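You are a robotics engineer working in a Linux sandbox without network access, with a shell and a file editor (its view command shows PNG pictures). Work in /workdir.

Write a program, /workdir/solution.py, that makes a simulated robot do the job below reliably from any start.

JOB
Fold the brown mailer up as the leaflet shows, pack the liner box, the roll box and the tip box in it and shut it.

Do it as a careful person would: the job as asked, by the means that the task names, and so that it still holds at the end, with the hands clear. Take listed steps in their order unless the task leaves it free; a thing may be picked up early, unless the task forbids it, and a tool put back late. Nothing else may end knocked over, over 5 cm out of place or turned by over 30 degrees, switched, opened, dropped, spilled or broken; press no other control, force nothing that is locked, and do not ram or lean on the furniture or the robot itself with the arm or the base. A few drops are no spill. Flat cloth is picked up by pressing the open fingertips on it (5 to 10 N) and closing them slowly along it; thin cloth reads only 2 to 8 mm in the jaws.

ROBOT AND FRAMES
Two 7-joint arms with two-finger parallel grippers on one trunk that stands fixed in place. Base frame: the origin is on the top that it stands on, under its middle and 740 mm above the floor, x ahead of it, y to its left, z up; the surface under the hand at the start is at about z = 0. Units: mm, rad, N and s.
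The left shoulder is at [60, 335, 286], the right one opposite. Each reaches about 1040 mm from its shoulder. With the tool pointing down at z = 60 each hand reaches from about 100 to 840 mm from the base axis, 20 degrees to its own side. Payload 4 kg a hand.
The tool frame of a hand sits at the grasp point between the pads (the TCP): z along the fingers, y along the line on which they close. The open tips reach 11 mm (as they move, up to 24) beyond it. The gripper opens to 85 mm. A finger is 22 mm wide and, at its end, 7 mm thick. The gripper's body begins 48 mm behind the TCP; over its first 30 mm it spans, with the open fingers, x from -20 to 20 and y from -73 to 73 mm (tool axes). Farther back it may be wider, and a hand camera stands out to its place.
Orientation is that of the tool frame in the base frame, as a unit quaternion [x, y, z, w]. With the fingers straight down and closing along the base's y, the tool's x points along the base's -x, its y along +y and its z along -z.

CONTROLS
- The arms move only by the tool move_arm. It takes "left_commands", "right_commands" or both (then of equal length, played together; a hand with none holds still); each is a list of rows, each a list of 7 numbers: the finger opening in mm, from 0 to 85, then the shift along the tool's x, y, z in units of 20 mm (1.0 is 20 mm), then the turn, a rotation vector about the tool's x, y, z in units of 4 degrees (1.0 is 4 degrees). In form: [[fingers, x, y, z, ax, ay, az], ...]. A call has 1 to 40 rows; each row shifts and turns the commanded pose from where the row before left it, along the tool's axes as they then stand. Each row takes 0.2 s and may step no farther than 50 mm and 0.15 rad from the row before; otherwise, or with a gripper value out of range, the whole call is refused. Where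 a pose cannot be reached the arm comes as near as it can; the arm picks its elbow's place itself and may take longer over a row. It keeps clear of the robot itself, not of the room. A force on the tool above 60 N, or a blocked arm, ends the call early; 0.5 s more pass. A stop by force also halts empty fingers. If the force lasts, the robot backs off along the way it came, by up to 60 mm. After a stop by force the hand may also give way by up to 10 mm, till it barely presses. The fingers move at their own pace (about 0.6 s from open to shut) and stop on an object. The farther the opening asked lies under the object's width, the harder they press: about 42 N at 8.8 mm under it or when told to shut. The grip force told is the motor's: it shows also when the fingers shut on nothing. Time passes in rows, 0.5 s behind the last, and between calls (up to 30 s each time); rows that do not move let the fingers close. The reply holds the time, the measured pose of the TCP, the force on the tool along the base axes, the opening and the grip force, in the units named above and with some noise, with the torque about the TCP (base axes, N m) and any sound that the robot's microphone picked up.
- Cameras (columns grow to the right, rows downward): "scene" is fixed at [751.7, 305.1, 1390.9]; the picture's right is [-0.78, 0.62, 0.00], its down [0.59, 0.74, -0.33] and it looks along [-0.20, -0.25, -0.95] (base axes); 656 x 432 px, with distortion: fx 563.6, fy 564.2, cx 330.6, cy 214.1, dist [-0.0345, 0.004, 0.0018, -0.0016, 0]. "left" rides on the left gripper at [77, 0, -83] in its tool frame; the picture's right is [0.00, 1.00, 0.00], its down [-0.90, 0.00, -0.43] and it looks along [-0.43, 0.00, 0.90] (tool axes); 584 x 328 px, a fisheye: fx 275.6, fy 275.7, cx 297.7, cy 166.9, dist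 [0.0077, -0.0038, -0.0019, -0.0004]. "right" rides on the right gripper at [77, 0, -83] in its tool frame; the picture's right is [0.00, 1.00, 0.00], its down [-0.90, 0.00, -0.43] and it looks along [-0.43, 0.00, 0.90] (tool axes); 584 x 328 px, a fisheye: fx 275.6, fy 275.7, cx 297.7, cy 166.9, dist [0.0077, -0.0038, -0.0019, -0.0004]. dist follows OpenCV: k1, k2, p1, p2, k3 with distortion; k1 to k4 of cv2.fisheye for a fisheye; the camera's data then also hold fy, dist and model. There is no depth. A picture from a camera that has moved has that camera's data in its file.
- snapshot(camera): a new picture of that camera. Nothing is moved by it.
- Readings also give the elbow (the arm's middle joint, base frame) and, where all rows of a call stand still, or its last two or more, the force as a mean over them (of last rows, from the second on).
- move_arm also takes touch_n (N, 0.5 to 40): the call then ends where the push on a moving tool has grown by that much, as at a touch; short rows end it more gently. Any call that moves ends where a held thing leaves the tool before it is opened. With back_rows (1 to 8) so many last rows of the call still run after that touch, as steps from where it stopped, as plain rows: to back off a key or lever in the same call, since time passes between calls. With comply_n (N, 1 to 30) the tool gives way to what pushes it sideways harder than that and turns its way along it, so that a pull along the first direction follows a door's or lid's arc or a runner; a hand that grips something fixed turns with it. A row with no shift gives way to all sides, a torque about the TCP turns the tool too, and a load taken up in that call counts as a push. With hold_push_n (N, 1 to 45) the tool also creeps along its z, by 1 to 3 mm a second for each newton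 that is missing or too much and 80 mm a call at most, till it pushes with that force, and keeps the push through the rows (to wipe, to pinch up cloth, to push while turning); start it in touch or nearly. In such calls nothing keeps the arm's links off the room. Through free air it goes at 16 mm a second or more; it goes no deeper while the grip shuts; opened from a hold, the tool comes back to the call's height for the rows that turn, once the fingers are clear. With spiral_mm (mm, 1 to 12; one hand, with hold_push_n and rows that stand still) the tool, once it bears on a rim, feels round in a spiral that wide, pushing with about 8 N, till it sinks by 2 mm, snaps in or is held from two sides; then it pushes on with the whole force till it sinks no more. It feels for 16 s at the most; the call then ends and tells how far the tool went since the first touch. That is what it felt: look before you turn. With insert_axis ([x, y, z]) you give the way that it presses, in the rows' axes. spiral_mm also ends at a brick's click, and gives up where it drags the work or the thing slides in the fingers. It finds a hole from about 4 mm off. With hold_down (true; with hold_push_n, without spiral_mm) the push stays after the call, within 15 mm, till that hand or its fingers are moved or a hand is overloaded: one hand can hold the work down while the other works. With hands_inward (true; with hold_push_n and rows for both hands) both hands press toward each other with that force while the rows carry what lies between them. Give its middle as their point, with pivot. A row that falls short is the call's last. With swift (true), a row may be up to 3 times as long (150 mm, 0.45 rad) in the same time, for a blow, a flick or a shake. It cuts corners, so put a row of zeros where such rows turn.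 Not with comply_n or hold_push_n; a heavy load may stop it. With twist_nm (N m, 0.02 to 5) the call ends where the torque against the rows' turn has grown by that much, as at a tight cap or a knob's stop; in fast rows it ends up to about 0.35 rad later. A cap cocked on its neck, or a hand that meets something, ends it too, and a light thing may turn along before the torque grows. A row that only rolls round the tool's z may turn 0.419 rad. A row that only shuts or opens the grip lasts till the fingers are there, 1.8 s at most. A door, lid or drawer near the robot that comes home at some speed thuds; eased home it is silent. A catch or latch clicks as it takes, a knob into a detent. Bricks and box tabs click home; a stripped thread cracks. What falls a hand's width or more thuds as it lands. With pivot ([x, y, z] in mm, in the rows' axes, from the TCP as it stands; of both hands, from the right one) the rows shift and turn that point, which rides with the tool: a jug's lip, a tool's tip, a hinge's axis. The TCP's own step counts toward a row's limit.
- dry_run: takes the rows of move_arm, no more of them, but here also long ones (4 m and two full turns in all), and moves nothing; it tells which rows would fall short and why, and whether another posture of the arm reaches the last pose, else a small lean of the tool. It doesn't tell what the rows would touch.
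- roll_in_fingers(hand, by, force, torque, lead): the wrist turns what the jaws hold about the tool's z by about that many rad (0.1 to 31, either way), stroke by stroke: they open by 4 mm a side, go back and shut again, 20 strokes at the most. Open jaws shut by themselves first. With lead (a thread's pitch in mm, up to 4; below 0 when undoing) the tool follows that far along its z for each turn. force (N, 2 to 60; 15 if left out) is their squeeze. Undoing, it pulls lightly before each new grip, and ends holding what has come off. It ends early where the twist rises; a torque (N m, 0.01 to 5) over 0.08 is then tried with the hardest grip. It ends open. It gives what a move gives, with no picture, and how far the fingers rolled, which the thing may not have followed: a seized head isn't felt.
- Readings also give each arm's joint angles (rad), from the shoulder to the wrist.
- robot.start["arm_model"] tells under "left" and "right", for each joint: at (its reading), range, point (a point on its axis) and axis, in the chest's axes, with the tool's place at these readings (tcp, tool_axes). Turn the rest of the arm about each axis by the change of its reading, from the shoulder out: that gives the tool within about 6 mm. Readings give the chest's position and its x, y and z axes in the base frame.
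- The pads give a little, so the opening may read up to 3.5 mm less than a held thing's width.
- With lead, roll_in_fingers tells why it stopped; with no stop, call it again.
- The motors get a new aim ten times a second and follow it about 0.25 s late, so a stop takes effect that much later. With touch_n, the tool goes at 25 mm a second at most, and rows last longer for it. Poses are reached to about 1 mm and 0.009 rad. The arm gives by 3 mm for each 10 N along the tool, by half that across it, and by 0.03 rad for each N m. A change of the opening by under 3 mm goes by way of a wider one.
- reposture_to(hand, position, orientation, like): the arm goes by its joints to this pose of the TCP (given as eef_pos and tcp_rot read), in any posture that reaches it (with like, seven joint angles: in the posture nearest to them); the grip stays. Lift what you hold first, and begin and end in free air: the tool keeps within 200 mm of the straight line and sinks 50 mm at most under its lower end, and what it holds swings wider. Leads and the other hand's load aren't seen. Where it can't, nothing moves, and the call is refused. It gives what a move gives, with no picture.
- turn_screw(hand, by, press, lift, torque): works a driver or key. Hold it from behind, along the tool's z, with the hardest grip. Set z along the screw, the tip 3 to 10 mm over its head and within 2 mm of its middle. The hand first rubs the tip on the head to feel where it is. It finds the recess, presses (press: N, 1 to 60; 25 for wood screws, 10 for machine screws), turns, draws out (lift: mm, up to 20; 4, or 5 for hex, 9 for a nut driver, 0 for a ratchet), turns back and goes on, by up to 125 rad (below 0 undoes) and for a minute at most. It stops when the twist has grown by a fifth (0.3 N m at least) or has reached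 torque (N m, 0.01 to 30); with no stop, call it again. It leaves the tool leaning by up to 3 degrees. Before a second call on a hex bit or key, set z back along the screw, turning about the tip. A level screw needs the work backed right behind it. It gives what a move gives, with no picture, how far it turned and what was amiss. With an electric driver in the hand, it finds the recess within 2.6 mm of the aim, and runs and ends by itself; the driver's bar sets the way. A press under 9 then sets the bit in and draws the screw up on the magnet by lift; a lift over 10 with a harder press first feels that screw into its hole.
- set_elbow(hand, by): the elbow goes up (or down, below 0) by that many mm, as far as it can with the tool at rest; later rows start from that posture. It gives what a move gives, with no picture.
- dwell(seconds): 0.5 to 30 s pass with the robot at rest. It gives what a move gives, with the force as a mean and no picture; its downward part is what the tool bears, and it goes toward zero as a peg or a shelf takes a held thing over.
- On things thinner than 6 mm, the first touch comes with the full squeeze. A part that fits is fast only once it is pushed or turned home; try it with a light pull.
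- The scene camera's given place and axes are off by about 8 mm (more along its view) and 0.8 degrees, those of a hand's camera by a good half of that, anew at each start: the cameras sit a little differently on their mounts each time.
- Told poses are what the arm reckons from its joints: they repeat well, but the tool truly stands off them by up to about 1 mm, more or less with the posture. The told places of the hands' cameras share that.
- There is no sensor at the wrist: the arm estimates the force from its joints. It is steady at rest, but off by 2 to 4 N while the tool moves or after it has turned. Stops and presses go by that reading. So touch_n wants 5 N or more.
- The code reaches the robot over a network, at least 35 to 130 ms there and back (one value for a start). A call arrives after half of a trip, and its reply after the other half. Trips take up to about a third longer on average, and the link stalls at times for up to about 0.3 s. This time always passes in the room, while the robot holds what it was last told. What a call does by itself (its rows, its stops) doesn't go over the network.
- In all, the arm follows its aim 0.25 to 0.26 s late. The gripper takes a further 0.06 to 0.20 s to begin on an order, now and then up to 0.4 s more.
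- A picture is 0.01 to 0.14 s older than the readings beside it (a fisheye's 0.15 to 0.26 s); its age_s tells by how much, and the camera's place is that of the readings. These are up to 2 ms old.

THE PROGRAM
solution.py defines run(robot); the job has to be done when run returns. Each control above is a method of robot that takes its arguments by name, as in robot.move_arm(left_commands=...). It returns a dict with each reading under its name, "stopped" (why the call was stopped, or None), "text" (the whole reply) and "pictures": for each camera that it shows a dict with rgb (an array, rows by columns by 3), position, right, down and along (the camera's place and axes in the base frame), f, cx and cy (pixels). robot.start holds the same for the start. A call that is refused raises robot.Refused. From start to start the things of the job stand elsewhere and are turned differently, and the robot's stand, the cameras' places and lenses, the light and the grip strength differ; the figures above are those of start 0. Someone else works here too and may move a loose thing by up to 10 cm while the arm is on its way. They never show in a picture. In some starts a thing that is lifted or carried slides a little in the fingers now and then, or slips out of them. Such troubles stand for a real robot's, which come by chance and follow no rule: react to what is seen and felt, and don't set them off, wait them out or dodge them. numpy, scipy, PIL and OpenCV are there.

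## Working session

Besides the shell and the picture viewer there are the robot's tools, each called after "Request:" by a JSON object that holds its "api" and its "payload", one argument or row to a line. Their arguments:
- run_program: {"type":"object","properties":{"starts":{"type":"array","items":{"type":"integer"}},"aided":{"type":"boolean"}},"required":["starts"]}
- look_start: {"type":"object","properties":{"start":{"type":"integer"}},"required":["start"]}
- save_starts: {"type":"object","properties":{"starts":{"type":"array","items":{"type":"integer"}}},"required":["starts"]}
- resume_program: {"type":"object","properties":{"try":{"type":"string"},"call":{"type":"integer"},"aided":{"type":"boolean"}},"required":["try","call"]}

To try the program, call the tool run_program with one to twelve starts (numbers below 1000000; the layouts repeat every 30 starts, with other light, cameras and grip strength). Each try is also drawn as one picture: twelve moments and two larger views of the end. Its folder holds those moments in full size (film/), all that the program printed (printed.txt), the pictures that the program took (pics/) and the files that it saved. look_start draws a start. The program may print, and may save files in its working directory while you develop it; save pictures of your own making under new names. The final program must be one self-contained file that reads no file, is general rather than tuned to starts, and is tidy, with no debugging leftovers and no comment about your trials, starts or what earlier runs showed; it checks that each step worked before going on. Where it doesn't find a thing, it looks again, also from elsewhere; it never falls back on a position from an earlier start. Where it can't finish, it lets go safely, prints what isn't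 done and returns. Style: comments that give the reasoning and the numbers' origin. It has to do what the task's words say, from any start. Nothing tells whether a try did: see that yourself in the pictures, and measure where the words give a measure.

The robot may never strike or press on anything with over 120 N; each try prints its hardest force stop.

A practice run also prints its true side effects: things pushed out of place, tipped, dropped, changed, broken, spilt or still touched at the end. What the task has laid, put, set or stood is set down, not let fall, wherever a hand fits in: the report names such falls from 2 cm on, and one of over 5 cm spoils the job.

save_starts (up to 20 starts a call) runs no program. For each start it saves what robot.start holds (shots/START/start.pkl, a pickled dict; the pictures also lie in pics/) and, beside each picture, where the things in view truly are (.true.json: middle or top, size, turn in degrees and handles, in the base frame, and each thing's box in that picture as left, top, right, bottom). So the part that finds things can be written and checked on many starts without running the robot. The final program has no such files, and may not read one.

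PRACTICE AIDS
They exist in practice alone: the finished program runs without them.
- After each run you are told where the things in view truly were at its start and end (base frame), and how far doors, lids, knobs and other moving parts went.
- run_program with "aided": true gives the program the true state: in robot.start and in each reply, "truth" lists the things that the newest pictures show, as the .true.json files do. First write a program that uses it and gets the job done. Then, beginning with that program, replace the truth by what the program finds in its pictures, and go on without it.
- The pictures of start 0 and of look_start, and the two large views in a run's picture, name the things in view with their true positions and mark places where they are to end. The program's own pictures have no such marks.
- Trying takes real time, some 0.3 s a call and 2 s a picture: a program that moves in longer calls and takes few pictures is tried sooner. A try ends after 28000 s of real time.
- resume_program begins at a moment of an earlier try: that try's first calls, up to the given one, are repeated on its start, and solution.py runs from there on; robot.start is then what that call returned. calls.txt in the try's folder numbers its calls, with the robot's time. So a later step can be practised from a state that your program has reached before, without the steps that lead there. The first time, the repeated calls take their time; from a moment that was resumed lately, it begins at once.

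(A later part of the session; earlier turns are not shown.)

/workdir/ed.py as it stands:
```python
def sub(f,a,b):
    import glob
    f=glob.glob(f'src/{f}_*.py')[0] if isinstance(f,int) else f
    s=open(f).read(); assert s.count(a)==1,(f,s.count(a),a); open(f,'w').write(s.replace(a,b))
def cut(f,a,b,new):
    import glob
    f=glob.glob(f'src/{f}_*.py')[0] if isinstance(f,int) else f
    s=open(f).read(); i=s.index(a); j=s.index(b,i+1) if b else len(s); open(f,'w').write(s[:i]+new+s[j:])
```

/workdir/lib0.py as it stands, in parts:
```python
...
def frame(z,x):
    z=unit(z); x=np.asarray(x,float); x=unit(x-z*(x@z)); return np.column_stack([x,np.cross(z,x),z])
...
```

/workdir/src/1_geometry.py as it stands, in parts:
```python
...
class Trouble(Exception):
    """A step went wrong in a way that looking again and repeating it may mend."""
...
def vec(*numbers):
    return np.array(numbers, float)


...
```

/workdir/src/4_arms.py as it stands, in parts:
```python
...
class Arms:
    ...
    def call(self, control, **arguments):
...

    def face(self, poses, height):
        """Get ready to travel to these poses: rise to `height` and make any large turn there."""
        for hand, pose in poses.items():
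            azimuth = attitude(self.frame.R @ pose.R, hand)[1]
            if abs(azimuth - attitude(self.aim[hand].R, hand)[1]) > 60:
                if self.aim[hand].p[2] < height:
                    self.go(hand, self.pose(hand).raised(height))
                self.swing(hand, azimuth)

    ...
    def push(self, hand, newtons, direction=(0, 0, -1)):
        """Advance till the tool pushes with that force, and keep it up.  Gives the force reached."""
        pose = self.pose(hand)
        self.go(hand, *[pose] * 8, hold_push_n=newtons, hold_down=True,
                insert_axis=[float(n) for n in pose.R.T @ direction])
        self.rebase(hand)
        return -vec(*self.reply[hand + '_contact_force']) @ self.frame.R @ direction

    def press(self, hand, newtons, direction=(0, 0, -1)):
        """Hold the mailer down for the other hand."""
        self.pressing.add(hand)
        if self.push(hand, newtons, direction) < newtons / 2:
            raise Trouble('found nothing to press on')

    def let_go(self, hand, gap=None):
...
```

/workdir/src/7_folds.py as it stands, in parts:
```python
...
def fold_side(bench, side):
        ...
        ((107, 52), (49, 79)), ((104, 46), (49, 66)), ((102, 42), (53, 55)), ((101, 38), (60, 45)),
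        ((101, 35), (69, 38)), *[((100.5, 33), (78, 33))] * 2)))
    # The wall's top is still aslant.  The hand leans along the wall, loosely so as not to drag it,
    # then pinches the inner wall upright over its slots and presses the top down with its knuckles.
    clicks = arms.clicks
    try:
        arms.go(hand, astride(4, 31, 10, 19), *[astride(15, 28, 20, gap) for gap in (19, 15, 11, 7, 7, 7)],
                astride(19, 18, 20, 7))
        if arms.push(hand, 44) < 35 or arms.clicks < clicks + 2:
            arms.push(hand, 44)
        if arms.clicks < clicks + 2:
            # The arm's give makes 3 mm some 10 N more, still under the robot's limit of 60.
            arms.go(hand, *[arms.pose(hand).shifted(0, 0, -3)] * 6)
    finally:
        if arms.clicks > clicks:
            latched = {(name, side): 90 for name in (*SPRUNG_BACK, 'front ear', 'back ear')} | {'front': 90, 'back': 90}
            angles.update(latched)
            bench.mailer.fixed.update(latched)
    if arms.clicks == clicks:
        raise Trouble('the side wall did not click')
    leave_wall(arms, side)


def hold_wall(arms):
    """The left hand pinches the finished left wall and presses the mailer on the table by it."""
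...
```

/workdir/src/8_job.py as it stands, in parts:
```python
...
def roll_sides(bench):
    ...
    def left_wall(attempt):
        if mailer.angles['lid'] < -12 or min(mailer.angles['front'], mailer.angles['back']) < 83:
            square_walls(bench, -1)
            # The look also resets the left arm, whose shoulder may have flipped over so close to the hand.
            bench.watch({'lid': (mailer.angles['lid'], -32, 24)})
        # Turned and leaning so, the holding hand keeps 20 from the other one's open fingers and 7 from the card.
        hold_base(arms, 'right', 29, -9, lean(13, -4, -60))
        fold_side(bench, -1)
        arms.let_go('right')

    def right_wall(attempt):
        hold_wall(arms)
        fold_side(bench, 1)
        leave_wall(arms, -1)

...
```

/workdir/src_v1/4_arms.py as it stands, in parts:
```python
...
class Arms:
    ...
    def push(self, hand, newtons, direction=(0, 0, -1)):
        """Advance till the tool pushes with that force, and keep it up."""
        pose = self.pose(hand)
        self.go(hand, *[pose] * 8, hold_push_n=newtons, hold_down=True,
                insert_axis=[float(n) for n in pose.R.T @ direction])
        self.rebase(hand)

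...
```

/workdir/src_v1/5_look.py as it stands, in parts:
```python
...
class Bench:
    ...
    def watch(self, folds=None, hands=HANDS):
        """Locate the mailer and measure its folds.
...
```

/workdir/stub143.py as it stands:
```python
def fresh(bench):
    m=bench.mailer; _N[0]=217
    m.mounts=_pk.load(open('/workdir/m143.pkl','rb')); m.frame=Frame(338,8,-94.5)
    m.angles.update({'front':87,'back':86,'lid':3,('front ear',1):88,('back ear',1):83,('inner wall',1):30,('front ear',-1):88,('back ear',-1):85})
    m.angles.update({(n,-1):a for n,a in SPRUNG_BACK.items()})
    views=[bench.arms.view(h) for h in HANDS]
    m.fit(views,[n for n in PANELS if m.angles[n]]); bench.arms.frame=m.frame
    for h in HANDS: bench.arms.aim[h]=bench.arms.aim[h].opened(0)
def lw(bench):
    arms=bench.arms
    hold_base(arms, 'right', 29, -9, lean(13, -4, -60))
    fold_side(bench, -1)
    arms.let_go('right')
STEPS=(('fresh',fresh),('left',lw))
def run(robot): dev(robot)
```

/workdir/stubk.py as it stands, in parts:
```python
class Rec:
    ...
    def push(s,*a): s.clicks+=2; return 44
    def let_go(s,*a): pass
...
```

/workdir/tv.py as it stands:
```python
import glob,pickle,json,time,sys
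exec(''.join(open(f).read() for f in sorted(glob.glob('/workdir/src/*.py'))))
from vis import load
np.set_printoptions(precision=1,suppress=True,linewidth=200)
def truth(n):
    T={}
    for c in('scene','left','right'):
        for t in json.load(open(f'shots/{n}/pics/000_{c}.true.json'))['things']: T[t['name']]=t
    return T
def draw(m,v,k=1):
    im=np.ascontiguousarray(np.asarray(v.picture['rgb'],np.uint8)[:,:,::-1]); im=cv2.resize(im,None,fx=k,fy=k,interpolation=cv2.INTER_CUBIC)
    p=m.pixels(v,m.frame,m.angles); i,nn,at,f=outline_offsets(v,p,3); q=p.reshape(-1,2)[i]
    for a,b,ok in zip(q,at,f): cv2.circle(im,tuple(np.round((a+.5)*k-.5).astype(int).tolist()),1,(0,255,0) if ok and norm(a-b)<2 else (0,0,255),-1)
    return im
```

```bash
cd /workdir && python - <<'E'
exec(open('/workdir/ed.py').read())
sub(4,'''        """Advance till the tool pushes with that force, and keep it up.  Gives the force reached."""''','''        """Advance till the tool pushes with that force, and keep it up."""''')
sub(4,'''        return -vec(*self.reply[hand + '_contact_force']) @ self.frame.R @ direction
''','')
sub(4,'''        if self.push(hand, newtons, direction) < newtons / 2:
''','''        self.push(hand, newtons, direction)
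        if -vec(*self.reply[hand + '_contact_force']) @ self.frame.R @ direction < newtons / 2:
''')
sub(7,'''        if arms.push(hand, 44) < 35 or arms.clicks < clicks + 2:
''','''        arms.push(hand, 44)
        if arms.clicks < clicks + 2:
''')
sub(7,'''        raise Trouble('the side wall did not click')
''','''        raise Trouble('the side wall did not click')
    # The tabs click some 7 degrees before the top is level.  Without the pinch's friction, a lighter push takes it home.
    arms.let_go(hand, 18)
    arms.push(hand, 32)
''')
sub(4,'''    def face(self, poses, height):''','''    def spread_elbow(self, hand):
        """Swing a raised elbow outward, to some 33 degrees.

        Near its shoulder the upper arm would else pass through the upright, flip over and later meet the first joint's stop.
        """
        self.call('set_elbow', hand=hand, by=-30)

    def face(self, poses, height):''')
sub(8,'''            # The look also resets the left arm, whose shoulder may have flipped over so close to the hand.
            bench.watch({'lid': (mailer.angles['lid'], -32, 24)})
''','''            bench.watch({'lid': (mailer.angles['lid'], -32, 24)})
        arms.spread_elbow('left')
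''')
sub(8,'''    def right_wall(attempt):
''','''    def right_wall(attempt):
        arms.spread_elbow('right')
''')
E
sed -i "s/^STEPS=.*/STEPS=(('fresh',fresh),('roll',roll_sides))/" stub143.py; ./mk stub143.py
```

```text
(no output)
```

Request:
{"api": "resume_program", "payload": {
  "try": "062_start143",
  "call": 217,
  "aided": true
}}

```text
start 143: the program ran to its end; ended at 813 s after 46 calls; force stops 0; side effects: none; picture: runs/065_start143/film.png
truly, at the start (base frame, mm): brown mailer middle [509.0, -80.0, 2.0], turned 120.0 degrees; liner box middle [172.0, 30.0, 8.0], turned 78.0 degrees; brown mailer inside top [505.0, -82.0, 3.0], turned 120.0 degrees; roll box middle [95.0, 165.0, 8.0], turned 154.0 degrees; tip box middle [754.0, -200.0, 8.0], turned -105.0 degrees; brown mailer right wall top middle [424.0, 71.0, 2.0], turned to 0.0 degrees (shut 90.0, open 0.0); brown mailer right inner wall middle [405.0, 104.0, 2.0], turned to 0.0 degrees (shut 90.0, open 0.0); brown mailer right outer wall middle [443.0, 37.0, 2.0], turned to -0.0 degrees (shut 90.0, open 0.0); brown mailer right front ear middle [530.0, 72.0, 2.0], turned to -0.0 degrees (shut 90.0, open 0.0); brown mailer left back ear middle [488.0, -231.0, 2.0], turned to 0.0 degrees (shut 90.0, open 0.0); brown mailer right back ear middle [368.0, -20.0, 2.0], turned to 0.0 degrees (shut 90.0, open 0.0); brown mailer left lid wing middle [402.0, -271.0, 2.0], turned to 0.0 degrees (shut 90.0, open 0.0); brown mailer left outer wall middle [575.0, -196.0, 2.0], turned to -0.0 degrees (shut 90.0, open 0.0); brown mailer left wall top middle [594.0, -230.0, 2.0], turned to 0.0 degrees (shut 90.0, open 0.0); brown mailer left inner wall middle [613.0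, -263.0, 2.0], turned to 0.0 degrees (shut 90.0, open 0.0); brown mailer back wall middle [427.0, -126.0, 2.0], turned to -0.0 degrees (shut 90.0, open 0.0)
truly, at the end (base frame, mm): brown mailer middle [340.0, 10.0, 2.0], turned -94.0 degrees; liner box middle [90.0, -125.0, 8.0], turned 105.0 degrees; brown mailer inside top [344.0, 10.0, 3.0], turned -94.0 degrees; roll box middle [95.0, 165.0, 8.0], turned 154.0 degrees; tip box middle [754.0, -200.0, 8.0], turned -105.0 degrees; brown mailer tuck flap middle [404.0, 6.0, 219.0], turned to 1.4 degrees (shut 90.0, open 0.0); brown mailer right lid wing middle [396.0, -107.0, 130.0], turned to 1.0 degrees (shut 90.0, open 0.0); brown mailer left lid wing middle [412.0, 119.0, 130.0], turned to -0.0 degrees (shut 90.0, open 0.0); brown mailer lid middle [404.0, 6.0, 130.0], turned to 3.3 degrees (shut 90.0, open 0.0); brown mailer left wall top middle [346.0, 105.0, 72.0], turned to 92.0 degrees (shut 90.0, open 0.0); brown mailer right wall top middle [334.0, -85.0, 72.0], turned to 92.9 degrees (shut 90.0, open 0.0); brown mailer left outer wall middle [346.0, 108.0, 37.0], turned to 89.6 degrees (shut 90.0, open 0.0); brown mailer left inner wall middle [346.0, 101.0, 37.0], turned to 87.4 degrees (shut 90.0, open 0.0); brown mailer left front ear middle [313.0, 107.0, 36.0], turned to 89.5 degrees (shut 90.0, open 0.0); brown mailer right outer wall middle [334.0, -88.0, 37.0], turned to 89.6 degrees (shut 90.0, open 0.0); brown mailer right inner wall middle [334.0, -81.0, 37.0], turned to 86.5 degrees (shut 90.0, open 0.0)
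truly, parts that move: brown mailer right wall top turns from 90 (shut) to 0 (open) degrees: 0 at the start, 0 to 94 on the way, 92.9 at the end; brown mailer right inner wall turns from 90 (shut) to 0 (open) degrees: 0 at the start, 0 to 134 on the way, 86.5 at the end; brown mailer right outer wall turns from 90 (shut) to 0 (open) degrees: -0 at the start, -0 to 90.4 on the way, 89.6 at the end; brown mailer right front ear turns from 90 (shut) to 0 (open) degrees: -0 at the start, -0 to 90.2 on the way, 89.5 at the end; brown mailer left back ear turns from 90 (shut) to 0 (open) degrees: 0 at the start, 0 to 90.2 on the way, 89.5 at the end; brown mailer right back ear turns from 90 (shut) to 0 (open) degrees: 0 at the start, 0 to 90.1 on the way, 89.5 at the end; brown mailer left lid wing turns from 90 (shut) to 0 (open) degrees: 0 at the start, 0 to 0 on the way, -0 at the end; brown mailer left outer wall turns from 90 (shut) to 0 (open) degrees: -0 at the start, -0 to 90.4 on the way, 89.6 at the end
```

```bash
cd /workdir; cp final_v2.py solution.py; ./l1 065_start143 0 999 220
```

```text
=== 0 fresh after call 0 wall 2
FIT 0.99 at [336.9 13.2] -94.4 true-est M[-1 0 y0] FW 88/0 BW 86/0 lid 5/4 RFE 87/88 RBE 85/85 RIW 30/31 LFE 88/89 LBE 86/85 LOW 51/50 LWT 21/0 LIW 71/74
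=== 1 roll after call 219 wall 8
#220 SET_ELBOW spread_elbow | M[-1 0 y0] 
#221 R[28 -10 10] F[-7 -4 1] hold_base | M[-1 0 y0] FW 89 BW 87 
#222 R[28 -10 4] F[1 -3 40] hold_base | M[-1 0 y0] 
#223 L[-191 -6 64] F[3 0 -1] g55 R[28 -10 4] F[0 -3 40] !l sw70 fold_side | M[-1 0 y0] 
#224 L[-82 -6 75] F[1 0 0] g55 R[28 -10 4] F[0 -3 40] !l sw58 fold_side | M[-1 0 y0] LOW 86 LBE 89 
#225 L[-90 -5 35] F[-2 0 4] g21 R[28 -10 4] F[0 -3 40] fold_side | M[-1 0 y0] LIW 131 LOW 90 
#226 L[-96 16 28] F[-4 -8 25] g9 R[27 -10 4] F[1 -4 40] fold_side | M[-1 0 y0] LIW 121 
#227 L[-96 19 12] F[-6 -5 38] g9 R[27 -10 4] F[0 -3 40] fold_side | M[-1 0 y0] LIW 106 
#228 L[-96 19 10] F[-8 -6 46] g10 R[27 -10 4] F[0 -3 39] fold_side | M[-1 0 y0] LIW 96 TEXT heard: click, click
#229 L[-94 17 8] F[-7 -5 43] g18 R[27 -10 4] F[0 -3 40] fold_side | M[-1 0 y0] LIW 86 
#230 L[-94 18 9] F[-4 -5 33] g18 R[27 -10 4] F[0 -3 39] fold_side | M[-1 0 y0] 
#231 L[-93 17 10] F[-3 -4 32] g30 leave_wall | M[-1 1 y0] 
#232 L[-94 -24 113] F[2 1 -1] g30 leave_wall | M[-1 1 y0] 
#233 R[28 -10 8] F[-7 -2 0] left_wall | M[0 0 y0] 
FIT 0.88 at [337.2 12.5] -94.5 true-est M[-1 -0 y1] lid -2/4 RFE 87/88 RBE 84/85 RIW 29/31
#240 SET_ELBOW spread_elbow | M[-1 -0 y1] 
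#241 L[-95 -32 85] F[1 -1 0] g28 !l sw13 q4=2.43 hold_wall | M[-1 -0 y1] 
#242 L[-95 -22 48] F[0 0 -1] g10 !l sw15 q4=2.45 hold_wall | M[0 -0 y1] 
#243 L[-94 -21 47] F[-1 -2 20] g10 !l sw15 q4=2.46 hold_wall | M[0 -0 y1] 
#244 L[-94 -21 47] F[1 -2 18] g10 R[267 -6 29] F[-5 -3 3] !r sw44 q4=2.47 fold_side | M[0 -0 y1] 
#245 L[-95 -21 47] F[1 -3 20] g10 R[113 -6 102] F[-6 0 3] !r sw51 q4=2.43 fold_side | M[0 -0 y1] RIW 48 RWT 7 ROW 68 RBE 86 
#246 L[-94 -21 47] F[-1 -1 21] g10 R[142 -6 83] F[-7 -2 4] g71 !r sw48 q4=2.47 fold_side | M[0 -0 y-0] RIW 56 ROW 64 
#247 L[-94 -21 47] F[-1 0 20] g10 R[83 -6 76] F[-6 -1 4] g69 fold_side | M[0 -0 y1] RWT 10 RIW 64 ROW 90 RFE 90 RBE 90 
#248 L[-94 -21 47] F[-1 -1 20] g10 R[91 -6 36] F[-2 -3 8] g19 fold_side | M[0 -0 y1] RIW 134 RWT 28 
#249 L[-93 -20 47] F[2 0 19] g10 R[97 14 26] F[3 -15 23] g10 fold_side | M[2 5 y2] RIW 121 RWT 58 
#250 L[-93 -20 47] F[3 1 19] g10 R[96 18 11] F[2 -9 40] g10 fold_side | M[1 5 y2] RIW 104 RWT 76 
#251 L[-93 -19 47] F[2 1 19] g10 R[96 18 10] F[4 -8 44] g10 fold_side | M[1 5 y2] RIW 99 RWT 81 TEXT heard: click, click
#252 L[-93 -19 47] F[2 1 19] g10 R[95 17 9] F[2 -8 40] g18 fold_side | M[1 5 y2] RIW 86 RWT 94 
#253 L[-93 -19 47] F[2 1 19] g10 R[94 17 9] F[1 -9 33] g18 fold_side | M[1 5 y2] 
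#254 R[94 17 10] F[-1 -6 31] g30 leave_wall | M[1 5 y2] 
#255 R[95 -24 114] F[-4 -1 0] g30 leave_wall | M[2 4 y2] 
#256 L[-95 -22 39] F[2 1 0] g30 !l sw16 q4=2.46 leave_wall | M[2 3 y1] 
#257 L[-95 -58 126] F[2 1 0] g30 leave_wall | M[2 3 y1] 
FIT 0.86 at [339.8 9.] -93.8 true-est M[-1 0 y-0] lid -2/4
END call 263 wall 378 {'LIW': 86, 'lid': 4, 'LFE': 89, 'LBE': 89, 'RBE': 90, 'LOW': 90, 'RFE': 90, 'RIW': 86, 'FW': 89, 'BW': 87, 'LWT': 93, 'RWT': 94, 'ROW': 90}
```

```bash
cd /workdir && ./mk && cp solution.py final_v3.py && (python -m pyflakes solution.py 2>/dev/null || python -m py_compile solution.py); diff final_v2.py final_v3.py; awk 'length>130' solution.py | wc -l; grep -n "open(\|pickle\|truth\|log(" solution.py
```

```text
719a720,726
>     def spread_elbow(self, hand):
>         """Swing a raised elbow outward, to some 33 degrees.
> 
>         Near its shoulder the upper arm would else pass through the upright, flip over and later meet the first joint's stop.
>         """
>         self.call('set_elbow', hand=hand, by=-30)
> 
770c777
<         """Advance till the tool pushes with that force, and keep it up.  Gives the force reached."""
---
>         """Advance till the tool pushes with that force, and keep it up."""
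775d781
<         return -vec(*self.reply[hand + '_contact_force']) @ self.frame.R @ direction
780c786,787
<         if self.push(hand, newtons, direction) < newtons / 2:
---
>         self.push(hand, newtons, direction)
>         if -vec(*self.reply[hand + '_contact_force']) @ self.frame.R @ direction < newtons / 2:
1513c1520,1521
<         if arms.push(hand, 44) < 35 or arms.clicks < clicks + 2:
---
>         arms.push(hand, 44)
>         if arms.clicks < clicks + 2:
1524a1533,1535
>     # The tabs click some 7 degrees before the top is level.  Without the pinch's friction, a lighter push takes it home.
>     arms.let_go(hand, 18)
>     arms.push(hand, 32)
1788d1798
<             # The look also resets the left arm, whose shoulder may have flipped over so close to the hand.
1789a1800
>         arms.spread_elbow('left')
1795a1807
>         arms.spread_elbow('right')
0
292:        self.red, self.blue = np.log(red / green), np.log(blue / green)
293:        # The card has log(R/G) = 0.18 and log(B/G) = -0.26 in sun and shade alike.
```

```bash
cd /workdir && cmp solution.py final_v3.py && python -m py_compile solution.py && wc solution.py && cat chk.py
```

```text
 1873 11676 90638 solution.py
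# montage: for each run, the last hand picture before the wings were folded (boxes in the mailer) and the end scene
import sys,glob,json,numpy as np,cv2
exec(open('/workdir/tv.py').read())
rows=[]
for d in sorted(glob.glob(f'runs/{sys.argv[1]}_start*')):
    ps=sorted(glob.glob(d+'/pics/*_right.png')); 
    # the watches after packing: wing, wing, tuck, lid -> take the one before them
    pick=ps[-int(sys.argv[2]) if len(sys.argv)>2 else -5]
    J=json.load(open(pick[:-3]+'json')); im=cv2.imread(pick); J['rgb']=im[...,::-1]; J.setdefault('model','fisheye')
    v=View('right',J); c=v.project(np.array([[338.,0,20]]))[0].astype(int)
    pad=cv2.copyMakeBorder(im,200,200,200,200,cv2.BORDER_CONSTANT); a=cv2.resize(pad[c[1]+200-60:c[1]+200+60,c[0]+200-85:c[0]+200+85],(255,180),interpolation=cv2.INTER_CUBIC)
    e=cv2.imread(sorted(glob.glob(d+'/film/*.png'))[-1]); e=cv2.resize(e,(273,180),interpolation=cv2.INTER_AREA)
    t=np.hstack([a,e]); cv2.putText(t,d.split('start')[1],(4,18),0,.6,(0,255,255),2); rows.append(t)
while len(rows)%3: rows.append(0*rows[0])
cv2.imwrite(f'chk_{sys.argv[1]}.png',np.vstack([np.hstack(rows[i:i+3]) for i in range(0,len(rows),3)]))
```

Request:
{"api": "run_program", "payload": {
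  "starts": [152,154,157,164,167,173,176,159,169,160,171,178]
}}

```text
start 152: the program ran to its end; ended at 1155 s after 368 calls; force stops 0; side effects: none; picture: runs/066_start152/film.png
truly, at the start (base frame, mm): brown mailer middle [339.0, 5.0, 2.0], turned 137.0 degrees; liner box middle [281.0, 309.0, 8.0], turned -13.0 degrees; brown mailer inside top [336.0, 2.0, 3.0], turned 137.0 degrees; roll box middle [44.0, 179.0, 8.0], turned -31.0 degrees; tip box middle [692.0, -251.0, 8.0], turned 47.0 degrees; brown mailer left outer wall middle [437.0, -87.0, 2.0], turned to -0.0 degrees (shut 90.0, open 0.0); brown mailer left wall top middle [465.0, -113.0, 2.0], turned to 0.0 degrees (shut 90.0, open 0.0); brown mailer left inner wall middle [493.0, -139.0, 2.0], turned to 0.0 degrees (shut 90.0, open 0.0); brown mailer left front ear middle [491.0, -10.0, 2.0], turned to -0.0 degrees (shut 90.0, open 0.0); brown mailer left back ear middle [364.0, -146.0, 2.0], turned to 0.0 degrees (shut 90.0, open 0.0); brown mailer right front ear middle [314.0, 155.0, 2.0], turned to -0.0 degrees (shut 90.0, open 0.0); brown mailer front wall middle [403.0, 73.0, 2.0], turned to 0.0 degrees (shut 90.0, open 0.0); brown mailer back wall middle [274.0, -65.0, 2.0], turned to -0.0 degrees (shut 90.0, open 0.0); brown mailer left lid wing middle [294.0, -210.0, 2.0], turned to 0.0 degrees (shut 90.0, open 0.0); brown mailer right outer wall middle [241.0, 96.0, 2.0], turned to -0.0 degrees (shut 90.0, open 0.0); brown mailer lid middle [211.0, -133.0, 2.0], turned to -0.0 degrees (shut 90.0, open 0.0)
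truly, at the end (base frame, mm): brown mailer middle [343.0, 15.0, 2.0], turned -94.0 degrees; brown mailer left wall top middle [349.0, 110.0, 73.0], turned to 90.3 degrees (shut 90.0, open 0.0); brown mailer right wall top middle [337.0, -80.0, 73.0], turned to 87.6 degrees (shut 90.0, open 0.0); brown mailer left lid wing middle [349.0, 100.0, 45.0], turned to 94.3 degrees (shut 90.0, open 0.0); brown mailer lid middle [343.0, 15.0, 71.0], turned to 90.1 degrees (shut 90.0, open 0.0); brown mailer right lid wing middle [339.0, -70.0, 45.0], turned to 94.3 degrees (shut 90.0, open 0.0); brown mailer left outer wall middle [349.0, 113.0, 37.0], turned to 89.6 degrees (shut 90.0, open 0.0); brown mailer left inner wall middle [349.0, 106.0, 38.0], turned to 89.1 degrees (shut 90.0, open 0.0); brown mailer right outer wall middle [337.0, -84.0, 37.0], turned to 89.6 degrees (shut 90.0, open 0.0); brown mailer right inner wall middle [337.0, -76.0, 38.0], turned to 91.8 degrees (shut 90.0, open 0.0); brown mailer tuck flap middle [287.0, 18.0, 38.0], turned to 89.5 degrees (shut 90.0, open 0.0); brown mailer front wall middle [284.0, 18.0, 37.0], turned to 89.2 degrees (shut 90.0, open 0.0); brown mailer back wall middle [401.0, 11.0, 37.0], turned to 91.1 degrees (shut 90.0, open 0.0)
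truly, parts that move: brown mailer left outer wall turns from 90 (shut) to 0 (open) degrees: -0 at the start, -0.1 to 90.4 on the way, 89.6 at the end; brown mailer left wall top turns from 90 (shut) to 0 (open) degrees: 0 at the start, -0.1 to 93.7 on the way, 90.3 at the end; brown mailer left inner wall turns from 90 (shut) to 0 (open) degrees: 0 at the start, -0.1 to 137.4 on the way, 89.1 at the end; brown mailer left front ear turns from 90 (shut) to 0 (open) degrees: -0 at the start, -40 to 149.4 on the way, 89.5 at the end; brown mailer left back ear turns from 90 (shut) to 0 (open) degrees: 0 at the start, -30 to 145.4 on the way, 89.5 at the end; brown mailer right front ear turns from 90 (shut) to 0 (open) degrees: -0 at the start, -40 to 148.9 on the way, 89.5 at the end; brown mailer front wall turns from 90 (shut) to 0 (open) degrees: 0 at the start, 0 to 150 on the way, 89.2 at the end; brown mailer back wall turns from 90 (shut) to 0 (open) degrees: -0 at the start, -0 to 147.7 on the way, 91.1 at the end
The mailer is folded, packed and shut.

start 154: the program ran to its end; ended at 519 s after 134 calls; force stops 0; side effects: none; picture: runs/066_start154/film.png
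truly, at the start (base frame, mm): brown mailer middle [393.0, -9.0, 2.0], turned 168.0 degrees; liner box middle [49.0, 141.0, 8.0], turned 178.0 degrees; brown mailer inside top [392.0, -13.0, 3.0], turned 168.0 degrees; roll box middle [219.0, 239.0, 8.0], turned 96.0 degrees; tip box middle [663.0, -253.0, 8.0], turned 125.0 degrees; brown mailer left back ear middle [492.0, -126.0, 2.0], turned to 0.0 degrees (shut 90.0, open 0.0); brown mailer back wall middle [373.0, -102.0, 2.0], turned to -0.0 degrees (shut 90.0, open 0.0); brown mailer left lid wing middle [464.0, -216.0, 2.0], turned to 0.0 degrees (shut 90.0, open 0.0); brown mailer lid middle [353.0, -192.0, 2.0], turned to -0.0 degrees (shut 90.0, open 0.0); brown mailer left outer wall middle [524.0, -38.0, 2.0], turned to -0.0 degrees (shut 90.0, open 0.0); brown mailer left wall top middle [562.0, -46.0, 2.0], turned to 0.0 degrees (shut 90.0, open 0.0); brown mailer front wall middle [413.0, 83.0, 2.0], turned to 0.0 degrees (shut 90.0, open 0.0); brown mailer left inner wall middle [599.0, -54.0, 2.0], turned to 0.0 degrees (shut 90.0, open 0.0); brown mailer tuck flap middle [334.0, -279.0, 2.0], turned to -0.0 degrees (shut 90.0, open 0.0); brown mailer right back ear middle [255.0, -74.0, 2.0], turned to 0.0 degrees (shut 90.0, open 0.0); brown mailer right lid wing middle [242.0, -168.0, 2.0], turned to 0.0 degrees (shut 90.0, open 0.0)
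truly, at the end (base frame, mm): brown mailer middle [329.0, 4.0, 2.0], turned -83.0 degrees; liner box middle [49.0, 141.0, 8.0], turned 178.0 degrees; brown mailer inside top [333.0, 5.0, 3.0], turned -83.0 degrees; roll box middle [219.0, 239.0, 8.0], turned 96.0 degrees; tip box middle [663.0, -253.0, 8.0], turned 125.0 degrees; brown mailer right front ear middle [275.0, -123.0, 35.0], turned to -18.9 degrees (shut 90.0, open 0.0); brown mailer left front ear middle [247.0, 115.0, 35.0], turned to -18.9 degrees (shut 90.0, open 0.0); brown mailer left outer wall middle [313.0, 137.0, 2.0], turned to 0.0 degrees (shut 90.0, open 0.0); brown mailer right outer wall middle [344.0, -129.0, 2.0], turned to 0.0 degrees (shut 90.0, open 0.0); brown mailer front wall middle [269.0, -3.0, 37.0], turned to 88.4 degrees (shut 90.0, open 0.0); brown mailer right wall top middle [349.0, -168.0, 2.0], turned to 0.0 degrees (shut 90.0, open 0.0); brown mailer left wall top middle [309.0, 176.0, 2.0], turned to -0.0 degrees (shut 90.0, open 0.0); brown mailer right inner wall middle [353.0, -206.0, 2.0], turned to 0.0 degrees (shut 90.0, open 0.0); brown mailer left inner wall middle [304.0, 214.0, 2.0], turned to -0.0 degrees (shut 90.0, open 0.0); brown mailer left back ear middle [407.0, 135.0, 2.0], turned to 0.2 degrees (shut 90.0, open 0.0); brown mailer right back ear middle [435.0, -106.0, 2.0], turned to 0.1 degrees (shut 90.0, open 0.0)
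truly, parts that move: brown mailer left back ear turns from 90 (shut) to 0 (open) degrees: 0 at the start, 0 to 0.3 on the way, 0.2 at the end; brown mailer back wall turns from 90 (shut) to 0 (open) degrees: -0 at the start, -0 to 0.5 on the way, -0 at the end; brown mailer left lid wing turns from 90 (shut) to 0 (open) degrees: 0 at the start, 0 to 0 on the way, 0 at the end; brown mailer lid turns from 90 (shut) to 0 (open) degrees: -0 at the start, -0 to 49 on the way, 13.3 at the end; brown mailer left outer wall turns from 90 (shut) to 0 (open) degrees: -0 at the start, -0 to 0.1 on the way, 0 at the end; brown mailer left wall top turns from 90 (shut) to 0 (open) degrees: 0 at the start, 0 to 0 on the way, -0 at the end; brown mailer front wall turns from 90 (shut) to 0 (open) degrees: 0 at the start, 0 to 149.6 on the way, 88.4 at the end; brown mailer left inner wall turns from 90 (shut) to 0 (open) degrees: 0 at the start, 0 to 0 on the way, -0 at the end
Stopped: Back wall: no success in 4 tries.  Not done: raise the back wall, fold the ears in, roll the side walls in, pack the boxes, fold the wings, fold the tuck flap, shut the lid.

start 157: the program ran to its end; ended at 1217 s after 389 calls; force stops 0; side effects: none; picture: runs/066_start157/film.png
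truly, at the start (base frame, mm): brown mailer middle [474.0, -1.0, 2.0], turned 139.0 degrees; liner box middle [236.0, 302.0, 8.0], turned -36.0 degrees; brown mailer inside top [471.0, -5.0, 3.0], turned 139.0 degrees; roll box middle [157.0, 83.0, 8.0], turned -26.0 degrees; tip box middle [754.0, -184.0, 8.0], turned 104.0 degrees; brown mailer left lid wing middle [438.0, -218.0, 2.0], turned to 0.0 degrees (shut 90.0, open 0.0); brown mailer lid middle [352.0, -144.0, 2.0], turned to -0.0 degrees (shut 90.0, open 0.0); brown mailer left back ear middle [505.0, -151.0, 2.0], turned to 0.0 degrees (shut 90.0, open 0.0); brown mailer back wall middle [412.0, -73.0, 2.0], turned to -0.0 degrees (shut 90.0, open 0.0); brown mailer tuck flap middle [294.0, -212.0, 2.0], turned to -0.0 degrees (shut 90.0, open 0.0); brown mailer right front ear middle [442.0, 148.0, 2.0], turned to -0.0 degrees (shut 90.0, open 0.0); brown mailer left outer wall middle [576.0, -89.0, 2.0], turned to -0.0 degrees (shut 90.0, open 0.0); brown mailer right lid wing middle [266.0, -70.0, 2.0], turned to 0.0 degrees (shut 90.0, open 0.0); brown mailer left wall top middle [605.0, -114.0, 2.0], turned to 0.0 degrees (shut 90.0, open 0.0); brown mailer right back ear middle [321.0, 7.0, 2.0], turned to 0.0 degrees (shut 90.0, open 0.0); brown mailer left inner wall middle [634.0, -139.0, 2.0], turned to 0.0 degrees (shut 90.0, open 0.0)
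truly, at the end (base frame, mm): brown mailer left wall top middle [341.0, 104.0, 73.0], turned to 90.8 degrees (shut 90.0, open 0.0); brown mailer right wall top middle [332.0, -86.0, 73.0], turned to 89.0 degrees (shut 90.0, open 0.0); brown mailer left lid wing middle [341.0, 94.0, 45.0], turned to 94.5 degrees (shut 90.0, open 0.0); brown mailer lid middle [336.0, 9.0, 71.0], turned to 90.5 degrees (shut 90.0, open 0.0); brown mailer right lid wing middle [333.0, -76.0, 44.0], turned to 93.2 degrees (shut 90.0, open 0.0); brown mailer left outer wall middle [341.0, 108.0, 37.0], turned to 89.6 degrees (shut 90.0, open 0.0); brown mailer left inner wall middle [340.0, 100.0, 37.0], turned to 88.6 degrees (shut 90.0, open 0.0); brown mailer right outer wall middle [332.0, -89.0, 37.0], turned to 89.6 degrees (shut 90.0, open 0.0); brown mailer right inner wall middle [332.0, -82.0, 38.0], turned to 90.4 degrees (shut 90.0, open 0.0); brown mailer tuck flap middle [280.0, 12.0, 37.0], turned to 89.1 degrees (shut 90.0, open 0.0); brown mailer front wall middle [277.0, 12.0, 37.0], turned to 89.2 degrees (shut 90.0, open 0.0); brown mailer back wall middle [394.0, 6.0, 37.0], turned to 91.1 degrees (shut 90.0, open 0.0)
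truly, parts that move: brown mailer left lid wing turns from 90 (shut) to 0 (open) degrees: 0 at the start, 0 to 158.9 on the way, 94.5 at the end; brown mailer lid turns from 90 (shut) to 0 (open) degrees: -0 at the start, -63 to 90.5 on the way, 90.5 at the end; brown mailer left back ear turns from 90 (shut) to 0 (open) degrees: 0 at the start, -34.8 to 144 on the way, 89.5 at the end; brown mailer back wall turns from 90 (shut) to 0 (open) degrees: -0 at the start, -0 to 148.7 on the way, 91.1 at the end; brown mailer tuck flap turns from 90 (shut) to 0 (open) degrees: -0 at the start, -1.6 to 114.9 on the way, 89.1 at the end; brown mailer right front ear turns from 90 (shut) to 0 (open) degrees: -0 at the start, -41 to 149.9 on the way, 89.5 at the end; brown mailer left outer wall turns from 90 (shut) to 0 (open) degrees: -0 at the start, -0.1 to 90.4 on the way, 89.6 at the end; brown mailer right lid wing turns from 90 (shut) to 0 (open) degrees: 0 at the start, 0 to 156.7 on the way, 93.2 at the end
The mailer is folded, packed and shut.

start 164: the program ran to its end; ended at 908 s after 318 calls; force stops 1, the hardest at 60 N; side effects: none; picture: runs/066_start164/film.png
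truly, at the start (base frame, mm): brown mailer middle [413.0, -12.0, 2.0], turned 152.0 degrees; liner box middle [74.0, 179.0, 8.0], turned -87.0 degrees; brown mailer inside top [411.0, -16.0, 3.0], turned 152.0 degrees; roll box middle [249.0, 207.0, 8.0], turned -47.0 degrees; tip box middle [786.0, -144.0, 8.0], turned -60.0 degrees; brown mailer left back ear middle [477.0, -151.0, 2.0], turned to 0.0 degrees (shut 90.0, open 0.0); brown mailer back wall middle [369.0, -96.0, 2.0], turned to -0.0 degrees (shut 90.0, open 0.0); brown mailer left lid wing middle [426.0, -231.0, 2.0], turned to 0.0 degrees (shut 90.0, open 0.0); brown mailer lid middle [326.0, -178.0, 2.0], turned to -0.0 degrees (shut 90.0, open 0.0); brown mailer left outer wall middle [532.0, -75.0, 2.0], turned to -0.0 degrees (shut 90.0, open 0.0); brown mailer left wall top middle [566.0, -93.0, 2.0], turned to 0.0 degrees (shut 90.0, open 0.0); brown mailer left inner wall middle [600.0, -110.0, 2.0], turned to 0.0 degrees (shut 90.0, open 0.0); brown mailer tuck flap middle [285.0, -257.0, 2.0], turned to -0.0 degrees (shut 90.0, open 0.0); brown mailer front wall middle [457.0, 71.0, 2.0], turned to 0.0 degrees (shut 90.0, open 0.0); brown mailer right front ear middle [349.0, 126.0, 2.0], turned to -0.0 degrees (shut 90.0, open 0.0); brown mailer right back ear middle [262.0, -39.0, 2.0], turned to 0.0 degrees (shut 90.0, open 0.0)
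truly, at the end (base frame, mm): brown mailer middle [352.0, 8.0, 2.0], turned -88.0 degrees; liner box middle [74.0, 179.0, 8.0], turned -87.0 degrees; brown mailer inside top [356.0, 8.0, 3.0], turned -88.0 degrees; roll box middle [175.0, 241.0, 8.0], turned 45.0 degrees; tip box middle [786.0, -144.0, 8.0], turned -60.0 degrees; brown mailer tuck flap middle [402.0, 9.0, 219.0], turned to 1.2 degrees (shut 90.0, open 0.0); brown mailer left lid wing middle [404.0, 123.0, 130.0], turned to 0.0 degrees (shut 90.0, open 0.0); brown mailer right lid wing middle [410.0, -104.0, 130.0], turned to 0.9 degrees (shut 90.0, open 0.0); brown mailer lid middle [407.0, 9.0, 130.0], turned to 1.5 degrees (shut 90.0, open 0.0); brown mailer left wall top middle [349.0, 103.0, 73.0], turned to 89.4 degrees (shut 90.0, open 0.0); brown mailer left outer wall middle [349.0, 106.0, 37.0], turned to 89.6 degrees (shut 90.0, open 0.0); brown mailer left inner wall middle [349.0, 99.0, 38.0], turned to 90.1 degrees (shut 90.0, open 0.0); brown mailer right front ear middle [300.0, -115.0, 36.0], turned to 9.8 degrees (shut 90.0, open 0.0); brown mailer right back ear middle [389.0, -96.0, 35.0], turned to 67.1 degrees (shut 90.0, open 0.0); brown mailer right inner wall middle [358.0, -194.0, 25.0], turned to 42.4 degrees (shut 90.0, open 0.0); brown mailer front wall middle [292.0, 6.0, 37.0], turned to 88.9 degrees (shut 90.0, open 0.0)
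truly, parts that move: brown mailer left back ear turns from 90 (shut) to 0 (open) degrees: 0 at the start, -35.1 to 143.4 on the way, 89.5 at the end; brown mailer back wall turns from 90 (shut) to 0 (open) degrees: -0 at the start, -0 to 148.8 on the way, 91.1 at the end; brown mailer left lid wing turns from 90 (shut) to 0 (open) degrees: 0 at the start, 0 to 0.1 on the way, 0 at the end; brown mailer lid turns from 90 (shut) to 0 (open) degrees: -0 at the start, -63.7 to 62.2 on the way, 1.5 at the end; brown mailer left outer wall turns from 90 (shut) to 0 (open) degrees: -0 at the start, -0.1 to 90.4 on the way, 89.6 at the end; brown mailer left wall top turns from 90 (shut) to 0 (open) degrees: 0 at the start, -0.1 to 94 on the way, 89.4 at the end; brown mailer left inner wall turns from 90 (shut) to 0 (open) degrees: 0 at the start, 0 to 136.8 on the way, 90.1 at the end; brown mailer tuck flap turns from 90 (shut) to 0 (open) degrees: -0 at the start, -0.7 to 1.5 on the way, 1.2 at the end
Ears: stopped in row 12 (left hand): the force on the tool passed its limit at 60 N (the readings are from after the stop); the commanded pose is now the measured one
The right side wall: the side wall did not click
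The right side wall: the side wall did not click
The right side wall: the side wall did not click
The right side wall: the side wall did not click
Stopped: The right side wall: no success in 4 tries.  Not done: roll the side walls in, pack the boxes, fold the wings, fold the tuck flap, shut the lid.

start 167: the program ran to its end; ended at 1222 s after 376 calls; force stops 0; side effects: none; picture: runs/066_start167/film.png
truly, at the start (base frame, mm): brown mailer middle [430.0, -117.0, 2.0], turned 33.0 degrees; liner box middle [163.0, 234.0, 8.0], turned 147.0 degrees; brown mailer inside top [428.0, -114.0, 3.0], turned 33.0 degrees; roll box middle [91.0, 179.0, 8.0], turned 135.0 degrees; tip box middle [788.0, -206.0, 8.0], turned -67.0 degrees; brown mailer right lid wing middle [421.0, 102.0, 2.0], turned to 0.0 degrees (shut 90.0, open 0.0); brown mailer left front ear middle [380.0, -262.0, 2.0], turned to -0.0 degrees (shut 90.0, open 0.0); brown mailer front wall middle [482.0, -196.0, 2.0], turned to 0.0 degrees (shut 90.0, open 0.0); brown mailer tuck flap middle [277.0, 113.0, 2.0], turned to -0.0 degrees (shut 90.0, open 0.0); brown mailer right back ear middle [480.0, 27.0, 2.0], turned to 0.0 degrees (shut 90.0, open 0.0); brown mailer lid middle [326.0, 39.0, 2.0], turned to -0.0 degrees (shut 90.0, open 0.0); brown mailer left outer wall middle [318.0, -191.0, 2.0], turned to -0.0 degrees (shut 90.0, open 0.0); leaflet middle [537.0, -561.0, 133.0], turned 155.0 degrees; brown mailer left wall top middle [286.0, -213.0, 2.0], turned to 0.0 degrees (shut 90.0, open 0.0); brown mailer right front ear middle [583.0, -128.0, 2.0], turned to -0.0 degrees (shut 90.0, open 0.0); brown mailer left inner wall middle [254.0, -234.0,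 2.0], turned to 0.0 degrees (shut 90.0, open 0.0)
truly, at the end (base frame, mm): brown mailer middle [337.0, -11.0, 2.0], turned -91.0 degrees; brown mailer right wall top middle [335.0, -107.0, 72.0], turned to 91.4 degrees (shut 90.0, open 0.0); brown mailer left wall top middle [338.0, 84.0, 72.0], turned to 90.9 degrees (shut 90.0, open 0.0); brown mailer right lid wing middle [336.0, -96.0, 45.0], turned to 94.1 degrees (shut 90.0, open 0.0); brown mailer lid middle [337.0, -11.0, 71.0], turned to 90.2 degrees (shut 90.0, open 0.0); brown mailer left lid wing middle [339.0, 74.0, 45.0], turned to 93.4 degrees (shut 90.0, open 0.0); brown mailer right outer wall middle [335.0, -110.0, 37.0], turned to 89.6 degrees (shut 90.0, open 0.0); brown mailer right inner wall middle [335.0, -103.0, 37.0], turned to 88.0 degrees (shut 90.0, open 0.0); brown mailer left outer wall middle [338.0, 87.0, 37.0], turned to 89.6 degrees (shut 90.0, open 0.0); brown mailer left inner wall middle [338.0, 80.0, 37.0], turned to 88.5 degrees (shut 90.0, open 0.0); brown mailer tuck flap middle [280.0, -10.0, 38.0], turned to 89.4 degrees (shut 90.0, open 0.0); brown mailer front wall middle [277.0, -10.0, 37.0], turned to 89.0 degrees (shut 90.0, open 0.0); brown mailer back wall middle [395.0, -12.0, 37.0], turned to 91.1 degrees (shut 90.0, open 0.0)
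truly, parts that move: brown mailer right lid wing turns from 90 (shut) to 0 (open) degrees: 0 at the start, 0 to 158.1 on the way, 94.1 at the end; brown mailer left front ear turns from 90 (shut) to 0 (open) degrees: -0 at the start, -38.2 to 150.3 on the way, 89.5 at the end; brown mailer front wall turns from 90 (shut) to 0 (open) degrees: 0 at the start, 0 to 149.5 on the way, 89 at the end; brown mailer tuck flap turns from 90 (shut) to 0 (open) degrees: -0 at the start, -2.3 to 114.7 on the way, 89.4 at the end; brown mailer right back ear turns from 90 (shut) to 0 (open) degrees: 0 at the start, -29.5 to 142.9 on the way, 89.5 at the end; brown mailer lid turns from 90 (shut) to 0 (open) degrees: -0 at the start, -60.8 to 90.2 on the way, 90.2 at the end; brown mailer left outer wall turns from 90 (shut) to 0 (open) degrees: -0 at the start, -0.1 to 90.4 on the way, 89.6 at the end; brown mailer left wall top turns from 90 (shut) to 0 (open) degrees: 0 at the start, 0 to 93.9 on the way, 90.9 at the end
The mailer is folded, packed and shut.

start 173: the program ran to its end; ended at 1224 s after 386 calls; force stops 0; side effects: none; picture: runs/066_start173/film.png
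truly, at the start (base frame, mm): brown mailer middle [509.0, -80.0, 2.0], turned 120.0 degrees; liner box middle [172.0, 30.0, 8.0], turned 78.0 degrees; brown mailer inside top [505.0, -82.0, 3.0], turned 120.0 degrees; roll box middle [95.0, 165.0, 8.0], turned 154.0 degrees; tip box middle [754.0, -200.0, 8.0], turned -105.0 degrees; brown mailer right inner wall middle [405.0, 104.0, 2.0], turned to 0.0 degrees (shut 90.0, open 0.0); brown mailer left back ear middle [488.0, -231.0, 2.0], turned to 0.0 degrees (shut 90.0, open 0.0); brown mailer right wall top middle [424.0, 71.0, 2.0], turned to 0.0 degrees (shut 90.0, open 0.0); brown mailer left lid wing middle [402.0, -271.0, 2.0], turned to 0.0 degrees (shut 90.0, open 0.0); brown mailer right outer wall middle [443.0, 37.0, 2.0], turned to -0.0 degrees (shut 90.0, open 0.0); brown mailer right front ear middle [530.0, 72.0, 2.0], turned to -0.0 degrees (shut 90.0, open 0.0); brown mailer left inner wall middle [613.0, -263.0, 2.0], turned to 0.0 degrees (shut 90.0, open 0.0); brown mailer left wall top middle [594.0, -230.0, 2.0], turned to 0.0 degrees (shut 90.0, open 0.0); brown mailer left outer wall middle [575.0, -196.0, 2.0], turned to -0.0 degrees (shut 90.0, open 0.0); brown mailer right back ear middle [368.0, -20.0, 2.0], turned to 0.0 degrees (shut 90.0, open 0.0); leaflet middle [552.0, -601.0, 133.0], turned 145.0 degrees
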